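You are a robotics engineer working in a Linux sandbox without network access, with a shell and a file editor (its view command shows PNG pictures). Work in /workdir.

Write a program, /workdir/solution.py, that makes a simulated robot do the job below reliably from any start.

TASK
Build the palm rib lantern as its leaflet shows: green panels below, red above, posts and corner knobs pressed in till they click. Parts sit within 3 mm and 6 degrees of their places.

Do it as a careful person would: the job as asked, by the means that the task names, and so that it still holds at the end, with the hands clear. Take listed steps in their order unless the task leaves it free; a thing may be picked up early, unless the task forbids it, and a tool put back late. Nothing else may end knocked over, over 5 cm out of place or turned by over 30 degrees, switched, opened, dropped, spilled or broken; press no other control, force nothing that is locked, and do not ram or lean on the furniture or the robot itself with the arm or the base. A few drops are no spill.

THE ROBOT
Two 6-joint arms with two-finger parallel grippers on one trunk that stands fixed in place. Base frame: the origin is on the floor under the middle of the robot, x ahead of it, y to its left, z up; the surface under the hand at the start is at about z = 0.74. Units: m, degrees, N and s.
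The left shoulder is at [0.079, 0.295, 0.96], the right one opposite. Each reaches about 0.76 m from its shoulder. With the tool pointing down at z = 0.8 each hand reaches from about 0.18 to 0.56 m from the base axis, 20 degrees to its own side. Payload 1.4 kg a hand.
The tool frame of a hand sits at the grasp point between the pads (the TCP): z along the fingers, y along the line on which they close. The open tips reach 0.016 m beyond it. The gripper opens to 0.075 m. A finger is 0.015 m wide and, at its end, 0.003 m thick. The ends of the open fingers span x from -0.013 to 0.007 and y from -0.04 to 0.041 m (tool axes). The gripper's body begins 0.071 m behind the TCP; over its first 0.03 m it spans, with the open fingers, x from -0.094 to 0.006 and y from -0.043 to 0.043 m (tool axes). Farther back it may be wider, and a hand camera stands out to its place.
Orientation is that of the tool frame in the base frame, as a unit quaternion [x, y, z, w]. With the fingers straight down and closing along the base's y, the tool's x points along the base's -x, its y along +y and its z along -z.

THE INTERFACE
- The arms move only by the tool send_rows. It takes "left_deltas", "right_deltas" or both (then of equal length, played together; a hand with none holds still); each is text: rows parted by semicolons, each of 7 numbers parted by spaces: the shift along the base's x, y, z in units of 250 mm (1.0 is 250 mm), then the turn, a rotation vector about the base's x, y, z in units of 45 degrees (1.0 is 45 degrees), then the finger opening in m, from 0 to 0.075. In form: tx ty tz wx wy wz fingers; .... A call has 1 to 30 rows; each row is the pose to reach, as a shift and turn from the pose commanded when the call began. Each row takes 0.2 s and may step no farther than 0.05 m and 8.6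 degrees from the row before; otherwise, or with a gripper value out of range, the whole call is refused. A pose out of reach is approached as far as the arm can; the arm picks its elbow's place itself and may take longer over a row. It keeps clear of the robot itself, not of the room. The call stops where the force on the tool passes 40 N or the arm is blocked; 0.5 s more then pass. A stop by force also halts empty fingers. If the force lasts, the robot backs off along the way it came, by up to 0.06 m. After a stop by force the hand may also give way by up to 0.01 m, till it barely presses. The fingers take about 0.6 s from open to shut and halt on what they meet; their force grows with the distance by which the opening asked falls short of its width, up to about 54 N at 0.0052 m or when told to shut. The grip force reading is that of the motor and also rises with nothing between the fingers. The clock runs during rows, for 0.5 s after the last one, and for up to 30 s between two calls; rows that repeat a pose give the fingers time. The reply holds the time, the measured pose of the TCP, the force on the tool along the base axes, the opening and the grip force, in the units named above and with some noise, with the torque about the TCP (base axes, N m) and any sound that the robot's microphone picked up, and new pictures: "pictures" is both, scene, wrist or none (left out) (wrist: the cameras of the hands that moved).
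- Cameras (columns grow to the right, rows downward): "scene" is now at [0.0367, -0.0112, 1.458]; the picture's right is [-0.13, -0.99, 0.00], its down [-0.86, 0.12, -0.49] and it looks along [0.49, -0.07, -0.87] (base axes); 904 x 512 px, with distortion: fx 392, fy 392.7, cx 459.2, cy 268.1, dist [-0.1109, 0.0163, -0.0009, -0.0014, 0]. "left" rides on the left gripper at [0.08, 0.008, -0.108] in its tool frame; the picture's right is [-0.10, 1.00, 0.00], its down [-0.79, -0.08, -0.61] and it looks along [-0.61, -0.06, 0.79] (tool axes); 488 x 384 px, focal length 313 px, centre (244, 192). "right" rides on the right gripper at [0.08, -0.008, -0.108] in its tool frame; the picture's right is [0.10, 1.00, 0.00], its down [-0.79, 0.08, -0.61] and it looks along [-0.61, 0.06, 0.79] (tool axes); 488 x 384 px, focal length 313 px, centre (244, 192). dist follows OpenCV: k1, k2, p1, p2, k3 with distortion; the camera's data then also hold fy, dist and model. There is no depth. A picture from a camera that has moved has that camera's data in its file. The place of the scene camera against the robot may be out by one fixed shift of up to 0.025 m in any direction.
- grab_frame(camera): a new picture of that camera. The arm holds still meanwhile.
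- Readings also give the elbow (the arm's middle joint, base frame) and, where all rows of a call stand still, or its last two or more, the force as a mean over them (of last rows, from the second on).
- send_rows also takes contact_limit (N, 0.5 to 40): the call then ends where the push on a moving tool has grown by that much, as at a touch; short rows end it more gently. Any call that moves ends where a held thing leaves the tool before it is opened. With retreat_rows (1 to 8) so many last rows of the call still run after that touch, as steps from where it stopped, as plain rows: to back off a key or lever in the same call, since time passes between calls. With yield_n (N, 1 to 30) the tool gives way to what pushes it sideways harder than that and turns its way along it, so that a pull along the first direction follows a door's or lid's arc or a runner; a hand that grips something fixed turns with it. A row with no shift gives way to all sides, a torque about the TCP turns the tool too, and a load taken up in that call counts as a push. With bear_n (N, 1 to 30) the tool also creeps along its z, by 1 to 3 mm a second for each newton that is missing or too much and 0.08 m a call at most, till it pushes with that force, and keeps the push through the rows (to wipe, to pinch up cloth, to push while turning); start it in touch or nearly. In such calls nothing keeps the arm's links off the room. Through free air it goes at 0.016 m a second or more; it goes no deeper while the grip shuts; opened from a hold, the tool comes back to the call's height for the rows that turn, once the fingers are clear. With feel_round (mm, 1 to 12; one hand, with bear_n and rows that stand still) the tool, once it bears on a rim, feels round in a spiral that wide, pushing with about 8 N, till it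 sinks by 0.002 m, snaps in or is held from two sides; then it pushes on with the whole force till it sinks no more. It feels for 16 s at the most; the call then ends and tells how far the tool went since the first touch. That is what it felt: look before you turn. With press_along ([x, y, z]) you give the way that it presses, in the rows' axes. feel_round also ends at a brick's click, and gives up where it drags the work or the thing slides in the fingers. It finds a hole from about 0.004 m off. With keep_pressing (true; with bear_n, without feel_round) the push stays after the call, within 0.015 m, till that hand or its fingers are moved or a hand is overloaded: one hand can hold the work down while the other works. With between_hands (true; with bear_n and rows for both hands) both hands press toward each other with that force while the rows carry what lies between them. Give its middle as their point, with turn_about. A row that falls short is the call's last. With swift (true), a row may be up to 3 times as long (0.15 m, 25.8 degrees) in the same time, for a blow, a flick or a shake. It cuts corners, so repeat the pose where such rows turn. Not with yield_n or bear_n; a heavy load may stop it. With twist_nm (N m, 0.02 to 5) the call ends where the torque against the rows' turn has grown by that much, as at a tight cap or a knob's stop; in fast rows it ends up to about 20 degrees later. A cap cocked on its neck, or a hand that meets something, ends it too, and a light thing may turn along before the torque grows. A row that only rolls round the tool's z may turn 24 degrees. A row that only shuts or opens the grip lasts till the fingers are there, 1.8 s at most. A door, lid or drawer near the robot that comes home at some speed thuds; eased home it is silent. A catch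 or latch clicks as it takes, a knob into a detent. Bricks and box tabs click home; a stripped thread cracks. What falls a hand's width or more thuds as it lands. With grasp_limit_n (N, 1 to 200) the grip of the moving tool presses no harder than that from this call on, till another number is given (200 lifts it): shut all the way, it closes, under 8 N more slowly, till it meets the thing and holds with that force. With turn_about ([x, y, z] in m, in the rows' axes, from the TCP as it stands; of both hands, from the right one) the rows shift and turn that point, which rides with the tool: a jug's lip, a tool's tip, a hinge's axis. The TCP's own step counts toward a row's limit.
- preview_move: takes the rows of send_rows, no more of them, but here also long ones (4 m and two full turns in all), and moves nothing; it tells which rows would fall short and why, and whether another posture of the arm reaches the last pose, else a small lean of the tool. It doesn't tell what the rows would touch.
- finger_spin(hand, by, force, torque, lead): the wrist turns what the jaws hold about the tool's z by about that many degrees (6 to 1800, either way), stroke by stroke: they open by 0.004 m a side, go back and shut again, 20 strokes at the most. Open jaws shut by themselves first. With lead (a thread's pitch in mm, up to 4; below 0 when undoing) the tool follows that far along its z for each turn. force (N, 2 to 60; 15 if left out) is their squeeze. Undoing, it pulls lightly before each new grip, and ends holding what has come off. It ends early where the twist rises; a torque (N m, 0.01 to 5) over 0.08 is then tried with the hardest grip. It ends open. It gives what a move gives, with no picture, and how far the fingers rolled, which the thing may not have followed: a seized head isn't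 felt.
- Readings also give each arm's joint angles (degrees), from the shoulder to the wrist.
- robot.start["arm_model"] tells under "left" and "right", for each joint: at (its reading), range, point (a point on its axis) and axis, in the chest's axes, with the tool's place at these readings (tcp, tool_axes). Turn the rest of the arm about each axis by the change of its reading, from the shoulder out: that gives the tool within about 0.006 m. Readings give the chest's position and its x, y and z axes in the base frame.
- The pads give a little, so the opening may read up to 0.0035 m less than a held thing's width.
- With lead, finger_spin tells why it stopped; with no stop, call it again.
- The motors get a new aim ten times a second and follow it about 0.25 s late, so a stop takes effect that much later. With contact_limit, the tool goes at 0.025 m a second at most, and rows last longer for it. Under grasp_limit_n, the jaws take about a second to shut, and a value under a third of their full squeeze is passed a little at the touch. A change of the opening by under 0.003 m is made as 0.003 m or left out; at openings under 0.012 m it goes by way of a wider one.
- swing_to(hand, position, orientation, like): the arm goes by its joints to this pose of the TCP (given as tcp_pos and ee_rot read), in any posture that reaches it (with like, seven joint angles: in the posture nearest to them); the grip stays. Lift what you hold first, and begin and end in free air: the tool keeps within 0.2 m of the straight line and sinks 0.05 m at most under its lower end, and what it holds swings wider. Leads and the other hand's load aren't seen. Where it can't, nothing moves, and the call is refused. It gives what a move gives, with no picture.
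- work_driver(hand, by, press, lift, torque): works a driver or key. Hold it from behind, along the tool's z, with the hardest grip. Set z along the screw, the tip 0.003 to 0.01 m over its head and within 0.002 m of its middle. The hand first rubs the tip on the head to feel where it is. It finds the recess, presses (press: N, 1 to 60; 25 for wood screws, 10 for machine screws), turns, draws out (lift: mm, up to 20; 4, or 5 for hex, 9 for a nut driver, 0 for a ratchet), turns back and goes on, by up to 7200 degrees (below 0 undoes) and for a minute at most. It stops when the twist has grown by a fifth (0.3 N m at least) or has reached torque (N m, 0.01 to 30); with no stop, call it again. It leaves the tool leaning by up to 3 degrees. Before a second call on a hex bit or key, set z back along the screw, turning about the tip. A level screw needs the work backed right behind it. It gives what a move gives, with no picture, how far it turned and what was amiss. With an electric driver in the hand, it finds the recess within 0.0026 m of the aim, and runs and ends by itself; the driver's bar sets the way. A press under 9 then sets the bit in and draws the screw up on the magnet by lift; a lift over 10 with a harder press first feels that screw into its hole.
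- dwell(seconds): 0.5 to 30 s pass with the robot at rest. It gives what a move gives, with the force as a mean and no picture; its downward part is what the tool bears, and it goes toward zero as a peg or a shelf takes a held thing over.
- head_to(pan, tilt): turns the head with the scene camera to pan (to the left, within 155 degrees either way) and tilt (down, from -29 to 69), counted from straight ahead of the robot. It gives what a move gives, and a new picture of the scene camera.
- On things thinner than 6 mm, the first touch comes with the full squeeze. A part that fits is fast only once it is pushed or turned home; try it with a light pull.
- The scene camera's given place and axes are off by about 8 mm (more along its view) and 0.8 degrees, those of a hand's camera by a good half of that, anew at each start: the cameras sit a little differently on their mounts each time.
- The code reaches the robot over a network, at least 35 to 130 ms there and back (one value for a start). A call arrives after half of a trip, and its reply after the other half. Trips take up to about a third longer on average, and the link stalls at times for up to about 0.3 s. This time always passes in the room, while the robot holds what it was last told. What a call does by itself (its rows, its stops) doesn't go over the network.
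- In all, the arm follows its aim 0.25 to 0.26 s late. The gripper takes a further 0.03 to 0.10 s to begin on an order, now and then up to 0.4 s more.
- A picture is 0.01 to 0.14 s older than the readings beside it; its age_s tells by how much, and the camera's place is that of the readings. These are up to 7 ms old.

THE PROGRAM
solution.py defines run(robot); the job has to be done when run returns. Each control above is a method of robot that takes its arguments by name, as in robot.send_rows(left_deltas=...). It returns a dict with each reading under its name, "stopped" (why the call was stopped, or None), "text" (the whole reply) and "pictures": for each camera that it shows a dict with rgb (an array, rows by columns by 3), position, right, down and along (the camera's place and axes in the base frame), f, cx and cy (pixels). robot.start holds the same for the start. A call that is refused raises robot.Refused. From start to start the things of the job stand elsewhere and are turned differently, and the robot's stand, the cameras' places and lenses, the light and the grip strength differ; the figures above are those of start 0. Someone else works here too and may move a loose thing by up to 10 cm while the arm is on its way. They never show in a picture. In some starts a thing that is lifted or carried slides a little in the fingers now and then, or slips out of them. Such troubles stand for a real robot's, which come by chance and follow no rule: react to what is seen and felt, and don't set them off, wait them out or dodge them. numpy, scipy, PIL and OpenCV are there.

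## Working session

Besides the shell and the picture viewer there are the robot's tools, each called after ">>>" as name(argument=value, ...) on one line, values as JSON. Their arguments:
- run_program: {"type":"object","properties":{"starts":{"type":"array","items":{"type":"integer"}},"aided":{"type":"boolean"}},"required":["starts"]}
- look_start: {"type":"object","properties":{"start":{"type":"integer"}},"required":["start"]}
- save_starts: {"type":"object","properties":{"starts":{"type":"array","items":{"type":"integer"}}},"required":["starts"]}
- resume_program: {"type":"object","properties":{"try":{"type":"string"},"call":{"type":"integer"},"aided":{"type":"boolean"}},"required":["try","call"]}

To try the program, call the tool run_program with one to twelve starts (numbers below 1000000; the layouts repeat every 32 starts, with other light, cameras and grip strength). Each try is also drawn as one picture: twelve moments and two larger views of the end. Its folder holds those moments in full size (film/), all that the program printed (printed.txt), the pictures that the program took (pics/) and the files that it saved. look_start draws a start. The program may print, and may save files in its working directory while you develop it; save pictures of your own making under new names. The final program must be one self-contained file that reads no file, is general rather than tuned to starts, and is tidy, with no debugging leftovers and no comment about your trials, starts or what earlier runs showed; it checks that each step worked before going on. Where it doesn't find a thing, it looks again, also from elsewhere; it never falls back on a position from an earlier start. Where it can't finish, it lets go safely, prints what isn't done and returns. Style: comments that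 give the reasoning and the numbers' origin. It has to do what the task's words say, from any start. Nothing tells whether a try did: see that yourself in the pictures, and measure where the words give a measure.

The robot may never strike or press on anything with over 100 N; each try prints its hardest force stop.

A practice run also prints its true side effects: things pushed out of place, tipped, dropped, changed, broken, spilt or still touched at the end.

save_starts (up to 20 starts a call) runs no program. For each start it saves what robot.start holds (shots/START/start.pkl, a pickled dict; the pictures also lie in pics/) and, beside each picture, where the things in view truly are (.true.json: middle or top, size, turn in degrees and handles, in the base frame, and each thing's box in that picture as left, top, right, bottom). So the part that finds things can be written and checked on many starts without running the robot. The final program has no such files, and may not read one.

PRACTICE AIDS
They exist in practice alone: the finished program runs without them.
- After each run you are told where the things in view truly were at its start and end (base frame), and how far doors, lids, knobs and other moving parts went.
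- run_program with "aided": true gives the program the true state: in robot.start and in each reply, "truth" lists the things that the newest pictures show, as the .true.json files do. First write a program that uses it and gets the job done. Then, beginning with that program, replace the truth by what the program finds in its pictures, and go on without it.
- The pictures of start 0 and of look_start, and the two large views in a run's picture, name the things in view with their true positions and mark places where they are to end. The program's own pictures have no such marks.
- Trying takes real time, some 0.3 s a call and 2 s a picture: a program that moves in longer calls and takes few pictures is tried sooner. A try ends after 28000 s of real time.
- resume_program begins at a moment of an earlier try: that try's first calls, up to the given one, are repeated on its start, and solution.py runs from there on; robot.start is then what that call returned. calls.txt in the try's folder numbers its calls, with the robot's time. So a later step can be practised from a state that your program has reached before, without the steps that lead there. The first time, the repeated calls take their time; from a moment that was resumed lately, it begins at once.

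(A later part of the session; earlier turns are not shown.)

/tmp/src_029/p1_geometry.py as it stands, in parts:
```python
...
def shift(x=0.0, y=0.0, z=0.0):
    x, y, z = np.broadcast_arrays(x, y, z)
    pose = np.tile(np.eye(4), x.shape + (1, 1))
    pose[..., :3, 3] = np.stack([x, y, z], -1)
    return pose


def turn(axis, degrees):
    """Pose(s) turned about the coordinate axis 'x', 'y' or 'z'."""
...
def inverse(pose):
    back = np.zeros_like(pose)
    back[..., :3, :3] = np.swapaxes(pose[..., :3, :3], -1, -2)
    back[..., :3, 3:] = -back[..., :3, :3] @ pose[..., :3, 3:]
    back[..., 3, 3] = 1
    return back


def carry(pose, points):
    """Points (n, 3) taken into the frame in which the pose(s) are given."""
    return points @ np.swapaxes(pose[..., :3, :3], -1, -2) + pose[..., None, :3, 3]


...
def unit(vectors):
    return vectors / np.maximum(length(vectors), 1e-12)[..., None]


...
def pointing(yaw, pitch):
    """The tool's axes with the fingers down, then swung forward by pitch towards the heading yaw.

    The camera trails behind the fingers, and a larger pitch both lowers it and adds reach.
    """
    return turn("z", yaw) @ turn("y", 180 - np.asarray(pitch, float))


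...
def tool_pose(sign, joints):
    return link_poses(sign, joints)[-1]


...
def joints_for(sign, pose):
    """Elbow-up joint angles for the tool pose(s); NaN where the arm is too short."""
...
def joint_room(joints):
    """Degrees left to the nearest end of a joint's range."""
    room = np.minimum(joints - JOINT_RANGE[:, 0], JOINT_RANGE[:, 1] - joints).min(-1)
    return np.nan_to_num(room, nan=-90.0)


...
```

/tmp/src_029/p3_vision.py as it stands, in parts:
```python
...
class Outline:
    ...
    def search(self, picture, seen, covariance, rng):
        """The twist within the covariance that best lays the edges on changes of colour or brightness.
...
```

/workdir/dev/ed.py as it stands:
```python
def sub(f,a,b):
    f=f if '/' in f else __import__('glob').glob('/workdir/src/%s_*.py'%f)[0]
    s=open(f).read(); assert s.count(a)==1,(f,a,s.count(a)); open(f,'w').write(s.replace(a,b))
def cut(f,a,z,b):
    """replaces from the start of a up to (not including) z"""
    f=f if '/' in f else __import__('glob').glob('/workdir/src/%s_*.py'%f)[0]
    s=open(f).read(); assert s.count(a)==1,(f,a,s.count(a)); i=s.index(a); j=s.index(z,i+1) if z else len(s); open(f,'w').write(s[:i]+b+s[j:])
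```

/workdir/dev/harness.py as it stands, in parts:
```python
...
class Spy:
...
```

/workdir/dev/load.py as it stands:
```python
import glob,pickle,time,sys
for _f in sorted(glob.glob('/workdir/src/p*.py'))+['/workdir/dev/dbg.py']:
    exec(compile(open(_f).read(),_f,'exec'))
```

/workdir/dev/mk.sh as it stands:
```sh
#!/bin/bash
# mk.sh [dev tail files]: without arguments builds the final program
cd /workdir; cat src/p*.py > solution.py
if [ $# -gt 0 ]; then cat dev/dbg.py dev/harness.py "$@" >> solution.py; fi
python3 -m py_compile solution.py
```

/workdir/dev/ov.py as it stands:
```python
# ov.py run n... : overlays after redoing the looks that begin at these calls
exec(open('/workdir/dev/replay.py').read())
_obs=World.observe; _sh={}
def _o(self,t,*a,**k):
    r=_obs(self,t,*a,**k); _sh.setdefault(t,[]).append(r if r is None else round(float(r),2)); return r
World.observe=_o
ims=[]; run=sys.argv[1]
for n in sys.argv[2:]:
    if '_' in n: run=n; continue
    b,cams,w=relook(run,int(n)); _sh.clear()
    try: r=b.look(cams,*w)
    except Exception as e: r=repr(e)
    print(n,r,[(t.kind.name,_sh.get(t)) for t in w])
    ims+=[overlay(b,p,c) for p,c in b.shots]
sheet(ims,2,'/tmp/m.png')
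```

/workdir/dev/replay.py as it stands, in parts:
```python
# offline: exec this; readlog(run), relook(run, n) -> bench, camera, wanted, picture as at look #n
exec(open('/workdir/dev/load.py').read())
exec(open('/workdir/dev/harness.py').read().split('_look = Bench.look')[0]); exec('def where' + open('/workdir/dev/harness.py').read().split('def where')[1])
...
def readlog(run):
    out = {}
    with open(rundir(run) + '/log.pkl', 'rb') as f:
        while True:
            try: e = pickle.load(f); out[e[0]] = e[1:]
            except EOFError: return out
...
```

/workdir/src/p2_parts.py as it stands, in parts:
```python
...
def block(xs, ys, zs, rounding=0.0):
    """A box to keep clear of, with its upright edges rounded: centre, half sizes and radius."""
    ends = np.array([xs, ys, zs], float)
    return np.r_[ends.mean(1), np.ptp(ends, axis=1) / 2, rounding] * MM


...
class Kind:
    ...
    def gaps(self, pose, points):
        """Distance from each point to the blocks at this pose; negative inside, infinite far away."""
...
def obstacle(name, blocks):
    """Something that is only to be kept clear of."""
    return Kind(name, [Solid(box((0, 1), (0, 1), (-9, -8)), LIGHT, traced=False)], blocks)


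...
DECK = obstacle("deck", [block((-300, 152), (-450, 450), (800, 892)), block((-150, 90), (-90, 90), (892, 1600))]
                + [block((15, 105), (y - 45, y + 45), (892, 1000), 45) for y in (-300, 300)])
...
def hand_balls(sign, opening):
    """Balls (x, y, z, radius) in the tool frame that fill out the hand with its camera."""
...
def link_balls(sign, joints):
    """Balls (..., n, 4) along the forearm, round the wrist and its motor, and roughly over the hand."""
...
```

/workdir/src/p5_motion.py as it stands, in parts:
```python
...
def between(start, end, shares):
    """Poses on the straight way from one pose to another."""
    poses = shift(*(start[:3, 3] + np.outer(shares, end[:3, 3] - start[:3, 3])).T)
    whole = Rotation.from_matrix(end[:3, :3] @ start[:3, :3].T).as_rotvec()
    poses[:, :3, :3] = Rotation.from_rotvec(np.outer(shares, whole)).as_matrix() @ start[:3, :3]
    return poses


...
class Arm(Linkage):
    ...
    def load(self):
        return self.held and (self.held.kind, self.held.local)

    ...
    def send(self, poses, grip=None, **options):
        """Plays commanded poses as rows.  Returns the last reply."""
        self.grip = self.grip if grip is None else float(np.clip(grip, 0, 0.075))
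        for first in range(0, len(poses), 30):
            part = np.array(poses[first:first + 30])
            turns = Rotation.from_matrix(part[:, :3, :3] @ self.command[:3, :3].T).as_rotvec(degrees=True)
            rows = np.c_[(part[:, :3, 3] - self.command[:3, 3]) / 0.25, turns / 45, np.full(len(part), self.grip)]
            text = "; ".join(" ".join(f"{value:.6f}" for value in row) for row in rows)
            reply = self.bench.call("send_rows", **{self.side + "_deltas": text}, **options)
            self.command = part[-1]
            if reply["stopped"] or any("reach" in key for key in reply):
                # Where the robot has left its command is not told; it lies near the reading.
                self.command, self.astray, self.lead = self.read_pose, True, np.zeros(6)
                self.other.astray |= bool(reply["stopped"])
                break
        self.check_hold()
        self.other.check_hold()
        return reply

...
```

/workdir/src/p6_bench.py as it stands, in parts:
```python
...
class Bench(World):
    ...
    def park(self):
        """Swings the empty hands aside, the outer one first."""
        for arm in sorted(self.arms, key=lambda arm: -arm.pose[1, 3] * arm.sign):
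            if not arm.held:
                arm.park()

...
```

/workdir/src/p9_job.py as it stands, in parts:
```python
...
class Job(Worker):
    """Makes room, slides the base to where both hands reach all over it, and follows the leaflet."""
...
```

```bash
cd /workdir; cat > dev/x5.py <<'E'

# ---- probes the robot's own keep-out zone round its deck
def run(robot):
    job = Job(Spy(robot)); arm = job.arms[0]; rng = np.random.default_rng(1); out = []
    job.arms[1].park()
    while len(out) < 500:
        y = rng.uniform(0.0, 0.55); head = np.degrees(np.arctan2(y - 0.3, 0.2))
        end = shift(rng.uniform(0.15, 0.22), y, rng.uniform(0.755, 0.80) if rng.random() < 0.7 else rng.uniform(0.8, 1.0)) @ pointing(head + rng.uniform(-110, 110), rng.uniform(-45, 35)) @ turn('x', rng.uniform(-20, 20))
        begin = shift(rng.uniform(0.09, 0.16), 0, rng.uniform(0.0, 0.1)) @ end
        poses = between(begin, end, np.linspace(0, 1, 26))
        ok = np.cumprod(joint_room(joints_for(1, poses)) > 2) > 0
        if ok.sum() < 15: continue
        poses = poses[ok]
        q0, q1 = joints_for(1, arm.command), joints_for(1, begin)
        part = np.vstack([tool_pose(1, q0 + np.outer([0.25, 0.5, 0.75], q1 - q0)), poses])
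        turns = Rotation.from_matrix(part[:, :3, :3] @ arm.command[:3, :3].T).as_rotvec(degrees=True)
        rows = np.c_[(part[:, :3, 3] - arm.command[:3, 3]) / 0.25, turns / 45, np.full(len(part), 0.0668)]
        try: r = robot.preview_move(left_deltas='; '.join(' '.join('%.6f' % v for v in row) for row in rows))
        except robot.Refused as e: print(e); continue
        out.append((part, r['text']))
        if len(out) < 4: print(r)
    pickle.dump(out, open('probe.pkl', 'wb'))
E
python3 - <<'E'
exec(open('/workdir/dev/ed.py').read())
sub('p5','self.grip = self.grip if grip is None else float(np.clip(grip, 0, 0.075))','self.grip = float(np.clip(self.grip if grip is None else grip, 0, 0.075))')
E
dev/mk.sh dev/x5.py
```

```text
(no output)
```

>>> run_program(starts=[0], aided=true)

```text
start 0: the program ran to its end; ended at 40 s after 501 calls; force stops 0; side effects: none; picture: runs/031_start0/film.png
truly, at the start (base frame, m): lantern base middle [0.534, 0.07, 0.752], turned 92.0 degrees; candle cup middle [0.294, 0.237, 0.751], turned 137.0 degrees; battery candle middle [0.288, 0.161, 0.771], turned -117.0 degrees; green woven panel middle [0.385, 0.419, 0.776], turned -90.0 degrees; green woven panel middle [0.435, 0.291, 0.776], turned -90.0 degrees; green woven panel middle [0.535, 0.419, 0.776], turned -90.0 degrees; green woven panel middle [0.485, 0.291, 0.776], turned -90.0 degrees; red woven panel middle [0.435, 0.419, 0.776], turned -90.0 degrees; red woven panel middle [0.385, 0.291, 0.776], turned -90.0 degrees; red woven panel middle [0.485, 0.419, 0.776], turned -90.0 degrees; red woven panel middle [0.535, 0.291, 0.776], turned -90.0 degrees; top frame middle [0.416, -0.385, 0.745], turned -151.0 degrees; lantern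 roof middle [0.38, -0.051, 0.765], turned -97.0 degrees; grooved post middle [0.55, -0.085, 0.829], turned -90.0 degrees; corner knob middle [0.324, -0.148, 0.752], turned -127.0 degrees; grooved post middle [0.55, -0.135, 0.829], turned -90.0 degrees
truly, at the end (base frame, m): lantern base middle [0.534, 0.07, 0.752], turned 92.0 degrees; candle cup middle [0.294, 0.237, 0.751], turned 137.0 degrees; battery candle middle [0.288, 0.161, 0.771], turned -117.0 degrees; green woven panel middle [0.385, 0.419, 0.776], turned -90.0 degrees; green woven panel middle [0.435, 0.291, 0.776], turned -90.0 degrees; green woven panel middle [0.535, 0.419, 0.776], turned -90.0 degrees; green woven panel middle [0.485, 0.291, 0.776], turned -90.0 degrees; red woven panel middle [0.435, 0.419, 0.776], turned -90.0 degrees; red woven panel middle [0.385, 0.291, 0.776], turned -90.0 degrees; red woven panel middle [0.485, 0.419, 0.776], turned -90.0 degrees; red woven panel middle [0.535, 0.291, 0.776], turned -90.0 degrees; top frame middle [0.416, -0.385, 0.745], turned -151.0 degrees; lantern roof middle [0.38, -0.051, 0.765], turned -97.0 degrees; grooved post middle [0.55, -0.085, 0.829], turned -90.0 degrees; corner knob middle [0.324, -0.148, 0.752], turned -127.0 degrees; grooved post middle [0.55, -0.135, 0.829], turned -90.0 degrees
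nd 0.0 degrees; no clear posture reaches the last pose from here; it does with the tool turned by [5.0, 24.0, -17.0] degrees about the base axes)", 'truth': [{'name': 'lantern base', 'centre': [0.534, 0.07, 0.752], 'size': [0.15, 0.15, 0.024], 'yaw': 92.0, 'tilt': 0, 'foot_top_z': [0.74, 0.764]}, {'name': 'candle cup', 'centre': [0.294, 0.237, 0.751], 'size': [0.045, 0.045, 0.022], 'yaw': 137.0, 'tilt': 0, 'foot_top_z': [0.74, 0.762]}, {'name': 'battery candle', 'centre': [0.288, 0.161, 0.771], 'size': [0.036, 0.036, 0.062], 'yaw': -117.0, 'tilt': 0, 'foot_top_z': [0.74, 0.802]}, {'name': 'green woven panel', 'centre': [0.385, 0.419, 0.776], 'size': [0.106, 0.006, 0.06], 'yaw': -90.0, 'tilt': 0, 'foot_top_z': [0.746, 0.806]}, {'name': 'green woven panel', 'centre': [0.435, 0.291, 0.776], 'size': [0.106, 0.006, 0.06], 'yaw': -90.0, 'tilt': 0, 'foot_top_z': [0.746, 0.806]}, {'name': 'green woven panel', 'centre': [0.535, 0.419, 0.776], 'size': [0.106, 0.006, 0.06], 'yaw': -90.0, 'tilt': 0, 'foot_top_z': [0.746, 0.806]}, {'name': 'green woven panel', 'centre': [0.485, 0.291, 0.776], 'size': [0.106, 0.006, 0.06], 'yaw': -90.0, 'tilt': 0, 'foot_top_z': [0.746, 0.806]}, {'name': 'red woven panel', 'centre': [0.435, 0.419, 0.776], 'size': [0.106, 0.006, 0.06], 'yaw': -90.0, 'tilt': 0, 'foot_top_z': [0.746, 0.806]}, {'name': 'red woven panel', 'centre': [0.385, 0.291, 0.776], 'size': [0.106, 0.006, 0.06], 'yaw': -90.0, 'tilt': 0, 'foot_top_z': [0.746, 0.806]}, {'name': 'red woven panel', 'centre': [0.485, 0.419, 0.776], 'size': [0.106, 0.006, 0.06], 'yaw': -90.0, 'tilt': 0, 'foot_top_z': [0.746, 0.806]}, {'name': 'red woven panel', 'centre': [0.535, 0.291, 0.776], 'size': [0.106, 0.006, 0.06], 'yaw': -90.0, 'tilt': 0, 'foot_top_z': [0.746, 0.806]}, {'name': 'top frame', 'centre':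 [0.416, -0.385, 0.745], 'size': [0.15, 0.15, 0.01], 'yaw': -151.0, 'tilt': 0, 'foot_top_z': [0.74, 0.75]}, {'name': 'lantern roof', 'centre': [0.38, -0.051, 0.765], 'size': [0.09, 0.09, 0.05], 'yaw': -97.0, 'tilt': 0, 'foot_top_z': [0.74, 0.79]}, {'name': 'grooved post', 'centre': [0.55, -0.085, 0.829], 'size': [0.018, 0.018, 0.16], 'yaw': -90.0, 'tilt': 0, 'foot_top_z': [0.749, 0.909]}, {'name': 'corner knob', 'centre': [0.324, -0.148, 0.752], 'size': [0.021, 0.021, 0.025], 'yaw': -127.0, 'tilt': 0, 'foot_top_z': [0.74, 0.765]}, {'name': 'grooved post', 'centre': [0.55, -0.135, 0.829], 'size': [0.018, 0.018, 0.16], 'yaw': -90.0, 'tilt': 0, 'foot_top_z': [0.749, 0.909]}], 'pictures': {}}
```

```bash
cd /workdir; export OMP_NUM_THREADS=1 OPENBLAS_NUM_THREADS=1; cat > /tmp/c.py <<'E'
exec(open('/workdir/dev/load.py').read())
import re
out=pickle.load(open('/workdir/runs/031_start0/probe.pkl','rb'))
for p,t in out[:4]: print(len(p),t[:700].replace('\n',' | '))
import collections
print(collections.Counter(re.sub(r'[-\d.]+','#',m) for p,t in out for m in re.findall(r'row \d+: ([^;]*);',t)))
E
python3 /tmp/c.py
```

```text
29 every row is in reach
29 every row is in reach
29 left hand would fall short: row 25, 26, 27, 28, 29 (row 25: the arm would meet the robot's body; short by 0.003 m and 0.0 degrees; no clear posture reaches the last pose from here; it does with the tool turned by [5.0, 24.0, -17.0] degrees about the base axes)
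29 left hand would fall short: row 18, 19, 20, 21, 22, 23, 24, 25, 26, 27, 28, 29 (row 18: the arm would meet the robot's body; short by 0.004 m and 0.0 degrees; no clear posture reaches the last pose from here)
Counter({"the arm would meet the robot's body": 329})
```

```bash
cd /workdir; export OMP_NUM_THREADS=1 OPENBLAS_NUM_THREADS=1; cat > /tmp/c.py <<'E'
exec(open('/workdir/dev/load.py').read())
import re
out=pickle.load(open('/workdir/runs/031_start0/probe.pkl','rb'))
B=[];OK=[]
for p,t in out:
    m=re.search(r'\(row (\d+):.*?short by ([\d.]+) m',t)
    if not m: OK+=list(p[3:]); continue
    k=int(m.group(1))-1
    if k<5: continue
    d=unit(p[k-1][:3,3]-p[k][:3,3]); B.append(shift(*d*float(m.group(2)))@p[k]); OK+=list(p[3:k])
B=np.array(B);OK=np.array(OK); pickle.dump((B,OK),open('/workdir/dev/keepout.pkl','wb'))
hand=hand_balls(1,0.0668); D=obstacle('d',[block((-300, 152), (-450, 450), (800, 892))])
rows=[]
for T in B:
    q=joints_for(1,T); L=link_balls(1,q)[:10]
    pts=np.vstack([np.c_[carry(T,hand[:,:3]),hand[:,3]],L]); g=np.minimum(D.gaps(np.eye(4),pts[:,:3]),.2)-pts[:,3]
    i=g.argmin(); loc=carry(inverse(T),pts[i:i+1,:3])[0]
    rows.append((g[i]*1e3,*(loc*1e3),pts[i,3]*1e3,*(pts[i,:3]*1e3),np.min(DECK.gaps(np.eye(4),pts[:,:3])-pts[:,3])*1e3))
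rows=np.array(rows); np.set_printoptions(linewidth=200,suppress=True)
print(len(B),np.percentile(rows[:,0],[0,5,25,50,75,95,100]).round(0))
import collections
G=collections.defaultdict(list)
for r in rows:
    key='cam' if r[4]==21 else 'ball%d'%r[4] if r[4] else 'body' if r[3]<-69 else 'carriage' if r[3]<-51 else 'finger'
    G[key,'top' if r[7]>892 else 'front' if r[7]>800 else 'under'].append(r)
for k in sorted(G): print(k,len(G[k]),np.percentile(np.array(G[k])[:,0],[0,10,50,90,100]).round(0))
for r in rows[np.argsort(-rows[:,0])][:25]: print(r.round(0))
E
python3 /tmp/c.py
```

```text
325 [-49. -32.  -5.   8.  16.  19. 152.]
('ball20', 'front') 1 [-11. -11. -11. -11. -11.]
('ball42', 'front') 3 [-12. -10.  -5.  10.  14.]
('ball42', 'top') 7 [-23. -14.  -1.   9.  17.]
('ball48', 'top') 2 [152. 152. 152. 152. 152.]
('body', 'front') 33 [-7.  1. 13. 17. 19.]
('body', 'top') 6 [ 8.  9. 11. 17. 19.]
('cam', 'front') 73 [-49. -41. -17.  15.  18.]
('cam', 'top') 45 [-21. -16.  -2.  12.  36.]
('carriage', 'front') 85 [-26.  -4.  14.  18.  19.]
('carriage', 'top') 5 [ 1.  2.  7. 13. 17.]
('carriage', 'under') 1 [19. 19. 19. 19. 19.]
('finger', 'front') 34 [-13.  -1.  16.  18.  42.]
('finger', 'top') 16 [ 4.  5. 11. 44. 50.]
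('finger', 'under') 14 [ 5. 12. 16. 17. 17.]
[ 152.  136. -174. -197.   48.    5.  342. 1209.   16.]
[ 152.  187.   -7. -341.   48.  -81.  368. 1156.    2.]
[ 50.   7. -46. -24.   0. 200. 157. 904.  25.]
[ 48.   7. -36.  16.   0. 176. 245. 933. -13.]
[ 42.   7.  40.  -6.   0. 194. 326. 892.  11.]
[ 41.   7.  36.  16.   0. 154. 308. 933.  12.]
[ 39.   7.  33.  16.   0. 172. 340. 925.  24.]
[ 36.   7.  56. -48.   0. 184. 418. 909.  29.]
[  36.   80.    8. -108.   21.  150.  306.  949.   25.]
[  30.   80.    8. -108.   21.  148.  314.  943.   23.]
[ 29.   7. -36.  16.   0. 146. 329. 921.  17.]
[  25.   80.    8. -108.   21.  152.  297.  938.   25.]
[ 25.  -7.  36.  16.   0. 153. 213. 917.  22.]
[ 19. -34.  57. -60.   0. 171. 406. 799.  19.]
[  19.  -94.  -52. -100.    0.  171.   51.  820.   19.]
[ 19.   6. -57. -60.   0. 171. 171. 838.  19.]
[  19.  -27.   52. -100.    0.  171.  434.  895.   19.]
[ 19.   7. -56. -54.   0. 171. 167. 839.  19.]
[ 18.   6.  57. -60.   0. 170. 316. 840.  18.]
[ 18.   6. -57. -60.   0. 170. 343. 832.  18.]
[ 18.   6.  57. -60.   0. 170. 314. 829.  18.]
[ 18. -94. -57. -60.   0. 170.  24. 850.  18.]
[ 18.   6. -57. -60.   0. 170. 106. 853.  18.]
[  18.   80.    8. -108.   21.  191.   43.  823.   18.]
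[ 18. -94. -57. -60.   0. 170.  97. 843.  18.]
```

```bash
cd /workdir; export OMP_NUM_THREADS=1 OPENBLAS_NUM_THREADS=1; cat > /tmp/c.py <<'E'
exec(open('/workdir/dev/load.py').read())
B,OK=pickle.load(open('/workdir/dev/keepout.pkl','rb'))
np.set_printoptions(linewidth=200,suppress=True)
hand=hand_balls(1,0.0668); hand=hand[(hand[:,3]!=0.021)&(hand[:,3]!=0.007)]
D=obstacle('d',[block((-300, 152), (-450, 450), (800, 892))])
rows=[]
for T in B:
    q=joints_for(1,T); L=link_balls(1,q)[:10]
    pts=np.vstack([np.c_[carry(T,hand[:,:3]),hand[:,3]],L]); g=np.minimum(D.gaps(np.eye(4),pts[:,:3]),.2)-pts[:,3]
    i=g.argmin(); loc=carry(inverse(T),pts[i:i+1,:3])[0]; n=T[:3,:3].T@(X if pts[i,2]<.892 else Z)
    rows.append((g[i]*1e3,*(loc*1e3),pts[i,3]*1e3,*(pts[i,:3]*1e3),*(n*100)))
rows=np.array(rows)
print(np.percentile(rows[:,0],[0,5,10,25,50,75,95,100]).round(0))
for r in rows[np.argsort(rows[:,0])][:75:2]: print(r.round(0))
print(); 
for r in rows[np.argsort(-rows[:,0])][:44:2]: print(r.round(0))
E
python3 /tmp/c.py
```

```text
[-26.  -5.  -1.   7.  15.  17.  56. 152.]
[-26. -94.  57. -52.   0. 109. 424. 866.   4. -98.  18.]
[-17. -94. -57. -52.   0. 132. -25. 875.  64.  75.  16.]
[ -12.  -44.    0. -166.   42.  182.  -51.  882.   31.   84.   44.]
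[-10. -94. -57. -60.   0. 142. 208. 873.  57.  76.  31.]
[  -8.  -44.    0. -166.   42.  183.  141.  906.   62.   15.  -77.]
[  -7.    6.   52. -100.    0.  134.  443.  868.   -3.  -97.  -24.]
[ -6. -94. -57. -60.   0. 146. 113. 869.  56.  81.  19.]
[ -5. -94.  57. -52.   0. 146. 443. 887.  60. -74. -30.]
[ -5. -94. -57. -52.   0. 146.  44. 887.  54.  77. -34.]
[ -4. -85.  57. -52.   0. 144. 442. 888.  65. -73. -21.]
[  -3.  -11.   52. -100.    0.  143.  447.  861.   75.  -29.   59.]
[ -3.   7.  56. -48.   0. 149. 296. 885. -42. -87.  25.]
[  -2.    6.   35. -100.    0.  149.  448.  889.   -6.  -96.   27.]
[ -2. -94. -57. -52.   0. 150. 132. 874.  67.  74.  -9.]
[ -1.  -7. -36.  16.   0. 151. 230. 887.  43.  84.  33.]
[ -1.   7. -46. -24.   0. 149. 140. 891.  -7.  96.  27.]
[ -1.   6. -52. -85.   0. 149.  12. 891. -77.  38.  51.]
[  -1.  -44.   -0. -166.   42.  193.  -26.  894.   54.   19.  -82.]
[  1.   7. -43. -18.   0. 153. 104. 888. -57.  81.  13.]
[  1. -75. -57. -52.   0. 148. 111. 893. -40.  -4. -92.]
[   1.  -61.   52. -100.    0.  153.  449.  858.   55.  -64.   53.]
[  1.   7. -57. -60.   0. 153. 450. 847. -70.  69. -19.]
[  1.   7. -36.  16.   0. 153. 448. 805. -67.  54. -51.]
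[  2. -27.  56. -54.   0. 153. 451. 831.  51. -75.  43.]
[  2. -44. -57. -60.   0. 153. 452. 833. -72.  68.  15.]
[   3.  -44.  -52. -100.    0.  148.  453.  882.  -68.   70.   21.]
[   3.  -44.    0. -166.   42.  194.   69.  908.   70.   15.  -70.]
[  4. -19. -56. -48.   0. 156. 231. 893. -16.  -1. -99.]
[  4.   7. -48. -30.   0. 155. 126. 895. -51.   1. -86.]
[  4. -94. -57. -52.   0. 156. 167. 870.  61.  77. -19.]
[  4.   6.  52. -85.   0. 156. 222. 884. -40. -78.  48.]
[   4.  -11.  -52. -100.    0.  155.  453.  868.  -51.   80.   32.]
[   5.    6.   17. -100.    0.  153.  454.  887.  -93.  -21.   29.]
[  5. -94.  57. -52.   0. 156. 413. 894. -44.  20. -87.]
[   5.    6.   52. -100.    0.  157.  194.  879.  -37.  -81.   46.]
[  5.  -6. -39.   0.   0. 154. 455. 799. -47.  65. -60.]
[   6.    6.  -52. -100.    0.  158.   81.  887.  -65.   67.   35.]
[  7.   7. -56. -54.   0. 158. 381. 894. -16. -25. -95.]

[ 152.   32.  123. -452.   48.  134.  228. 1211.  -34.   18.  -92.]
[ 152.    5.   63. -482.   48.  114.  308. 1222.  -38.   29.  -88.]
[ 152. -116.  224. -353.   48.  133.  171. 1191.  -52.    6.  -85.]
[ 152.  -21.   61. -485.   48.   76.  307. 1224.  -53.    3.  -85.]
[ 152.  136. -174. -197.   48.    5.  342. 1209.   60.   -0.  -80.]
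[ 152.  187.   -7. -341.   48.  -81.  368. 1156.  -51.   15.  -85.]
[ 152.  153.   58. -389.   48.   37.  302. 1220.  -14.   19.  -97.]
[  71.    6.   52. -100.    0.  212.  344.  929.  -24.   11.  -97.]
[  56.    6.  -52. -100.    0.  208.  150.  881.  -81.   57.   14.]
[  52.    6.   52. -100.    0.  203.  256.  902.  -53.   10.  -84.]
[ 50.   7. -46. -24.   0. 200. 157. 904. -20. -20. -96.]
[ 49.   6.  52. -85.   0. 197. 392. 910. -38.   3. -92.]
[  45.    6.  -52. -100.    0.  197.  238.  898.  -54.  -21.  -82.]
[ 42.   7.  57. -60.   0. 193. 423. 901. -35.  16. -93.]
[ 41.   7.  36.  16.   0. 154. 308. 933.  -7. -17. -98.]
[  39.    6.   52. -100.    0.  191.  306.  888.  -86.  -49.   12.]
[ 39.   7.  33.  16.   0. 172. 340. 925.  13. -16. -98.]
[ 36.   7.  56. -48.   0. 184. 418. 909. -33. -25. -91.]
[  31.    6.   35. -100.    0.  179.  465.  885.  -87.  -29.   41.]
[ 27.   7.  38.   6.   0. 178. 369. 792. -96.   1. -27.]
[  25.    6.  -52. -100.    0.  177.  -27.  881.  -92.   27.   29.]
[ 25.  -7.  36.  16.   0. 153. 213. 917.  39. -31. -87.]
```

```bash
cd /workdir; export OMP_NUM_THREADS=1 OPENBLAS_NUM_THREADS=1; cat > /tmp/c.py <<'E'
exec(open('/workdir/dev/replay.py').read())
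log=readlog('030_start25')
for n in (385,403,404,407,412,425,426,437,443,445,449,450,523,524):
    o=log[n][2]
    print(n,log[n][0],*['%s %s y%d t%d;'%(t['name'][:9],(np.array(t['centre'])*1e3).round().astype(int).tolist(),t['yaw'],t['tilt']) for t in o.get('truth',[]) if abs(t['centre'][1])<.2 and t['centre'][0]<.45 and t['name'][:5] in('green','lante','batte','candl')])
E
python3 /tmp/c.py; python3 dev/ov.py 030_start25 403 030_start18 217 2>&1 | tail -3
```

```text
385 grab_frame lantern b [370, 5, 752] y91 t0; candle cu [370, 4, 767] y-103 t0; battery c [369, 5, 791] y-87 t0; green wov [371, 64, 956] y0 t1; green wov [428, 6, 794] y-89 t0;
403 grab_frame lantern b [370, 5, 752] y91 t0; candle cu [370, 4, 767] y-103 t0; battery c [369, 5, 791] y-87 t0; green wov [369, 64, 794] y0 t0; green wov [428, 6, 794] y-89 t0;
404 grab_frame lantern b [370, 5, 752] y91 t0; candle cu [370, 4, 767] y-103 t0; battery c [369, 5, 791] y-87 t0; green wov [369, 64, 794] y0 t0; green wov [428, 6, 794] y-89 t0;
407 grab_frame lantern b [370, 5, 752] y91 t0; candle cu [370, 4, 767] y-103 t0; battery c [369, 5, 791] y-87 t0; green wov [369, 64, 794] y0 t0; green wov [428, 6, 794] y-89 t0;
412 grab_frame lantern b [370, 5, 752] y91 t0; candle cu [370, 4, 767] y-103 t0; battery c [369, 5, 791] y-87 t0; green wov [369, 64, 794] y0 t0; green wov [428, 6, 794] y-89 t0;
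425 grab_frame lantern b [359, 24, 889] y90 t6; candle cu [361, 23, 903] y-98 t6; battery c [360, 19, 927] y-73 t6; green wov [360, 77, 942] y0 t5; green wov [418, 20, 930] y-90 t6;
426 grab_frame lantern b [359, 24, 889] y90 t6; candle cu [361, 23, 903] y-98 t6; battery c [360, 19, 927] y-73 t6; green wov [360, 77, 942] y0 t5; green wov [418, 20, 930] y-90 t6;
437 grab_frame lantern b [346, 36, 890] y90 t10; candle cu [349, 34, 905] y-99 t10; battery c [350, 29, 928] y-73 t10; green wov [350, 86, 949] y0 t9; green wov [407, 30, 928] y-90 t10;
443 grab_frame lantern b [346, 36, 889] y89 t10; candle cu [349, 34, 904] y-99 t10; battery c [350, 29, 927] y-73 t10; green wov [350, 86, 949] y0 t9; green wov [407, 30, 927] y-90 t10;
445 grab_frame lantern b [339, 44, 752] y89 t0; candle cu [339, 43, 767] y-102 t0; battery c [339, 44, 791] y-87 t0; green wov [351, 82, 950] y0 t10; green wov [397, 44, 794] y-91 t0;
449 grab_frame lantern b [339, 44, 752] y89 t0; candle cu [339, 43, 767] y-102 t0; battery c [339, 44, 791] y-87 t0; green wov [338, 98, 959] y3 t4; green wov [397, 44, 794] y-91 t0;
450 grab_frame lantern b [339, 44, 752] y89 t0; candle cu [339, 43, 767] y-102 t0; battery c [339, 44, 791] y-87 t0; green wov [338, 98, 959] y3 t4; green wov [397, 44, 794] y-91 t0;
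523 grab_frame lantern b [338, 45, 752] y90 t0; candle cu [338, 43, 767] y-102 t0; battery c [338, 44, 791] y-87 t0; green wov [338, 102, 794] y0 t0; green wov [396, 45, 794] y-90 t0;
524 grab_frame lantern b [338, 45, 752] y90 t0; candle cu [338, 43, 767] y-102 t0; battery c [338, 44, 791] y-87 t0; green wov [338, 102, 794] y0 t0; green wov [396, 45, 794] y-90 t0;
403 [True, True] [('base', [0.99, None, 0.99, None]), ('green panel', [None, 0.36, None, 0.88, None, 0.68, None, 0.83])]
217 [True, True] [('post', [0.65, 0.85, 0.73, 0.42]), ('base', [0.99, 0.94])]
```

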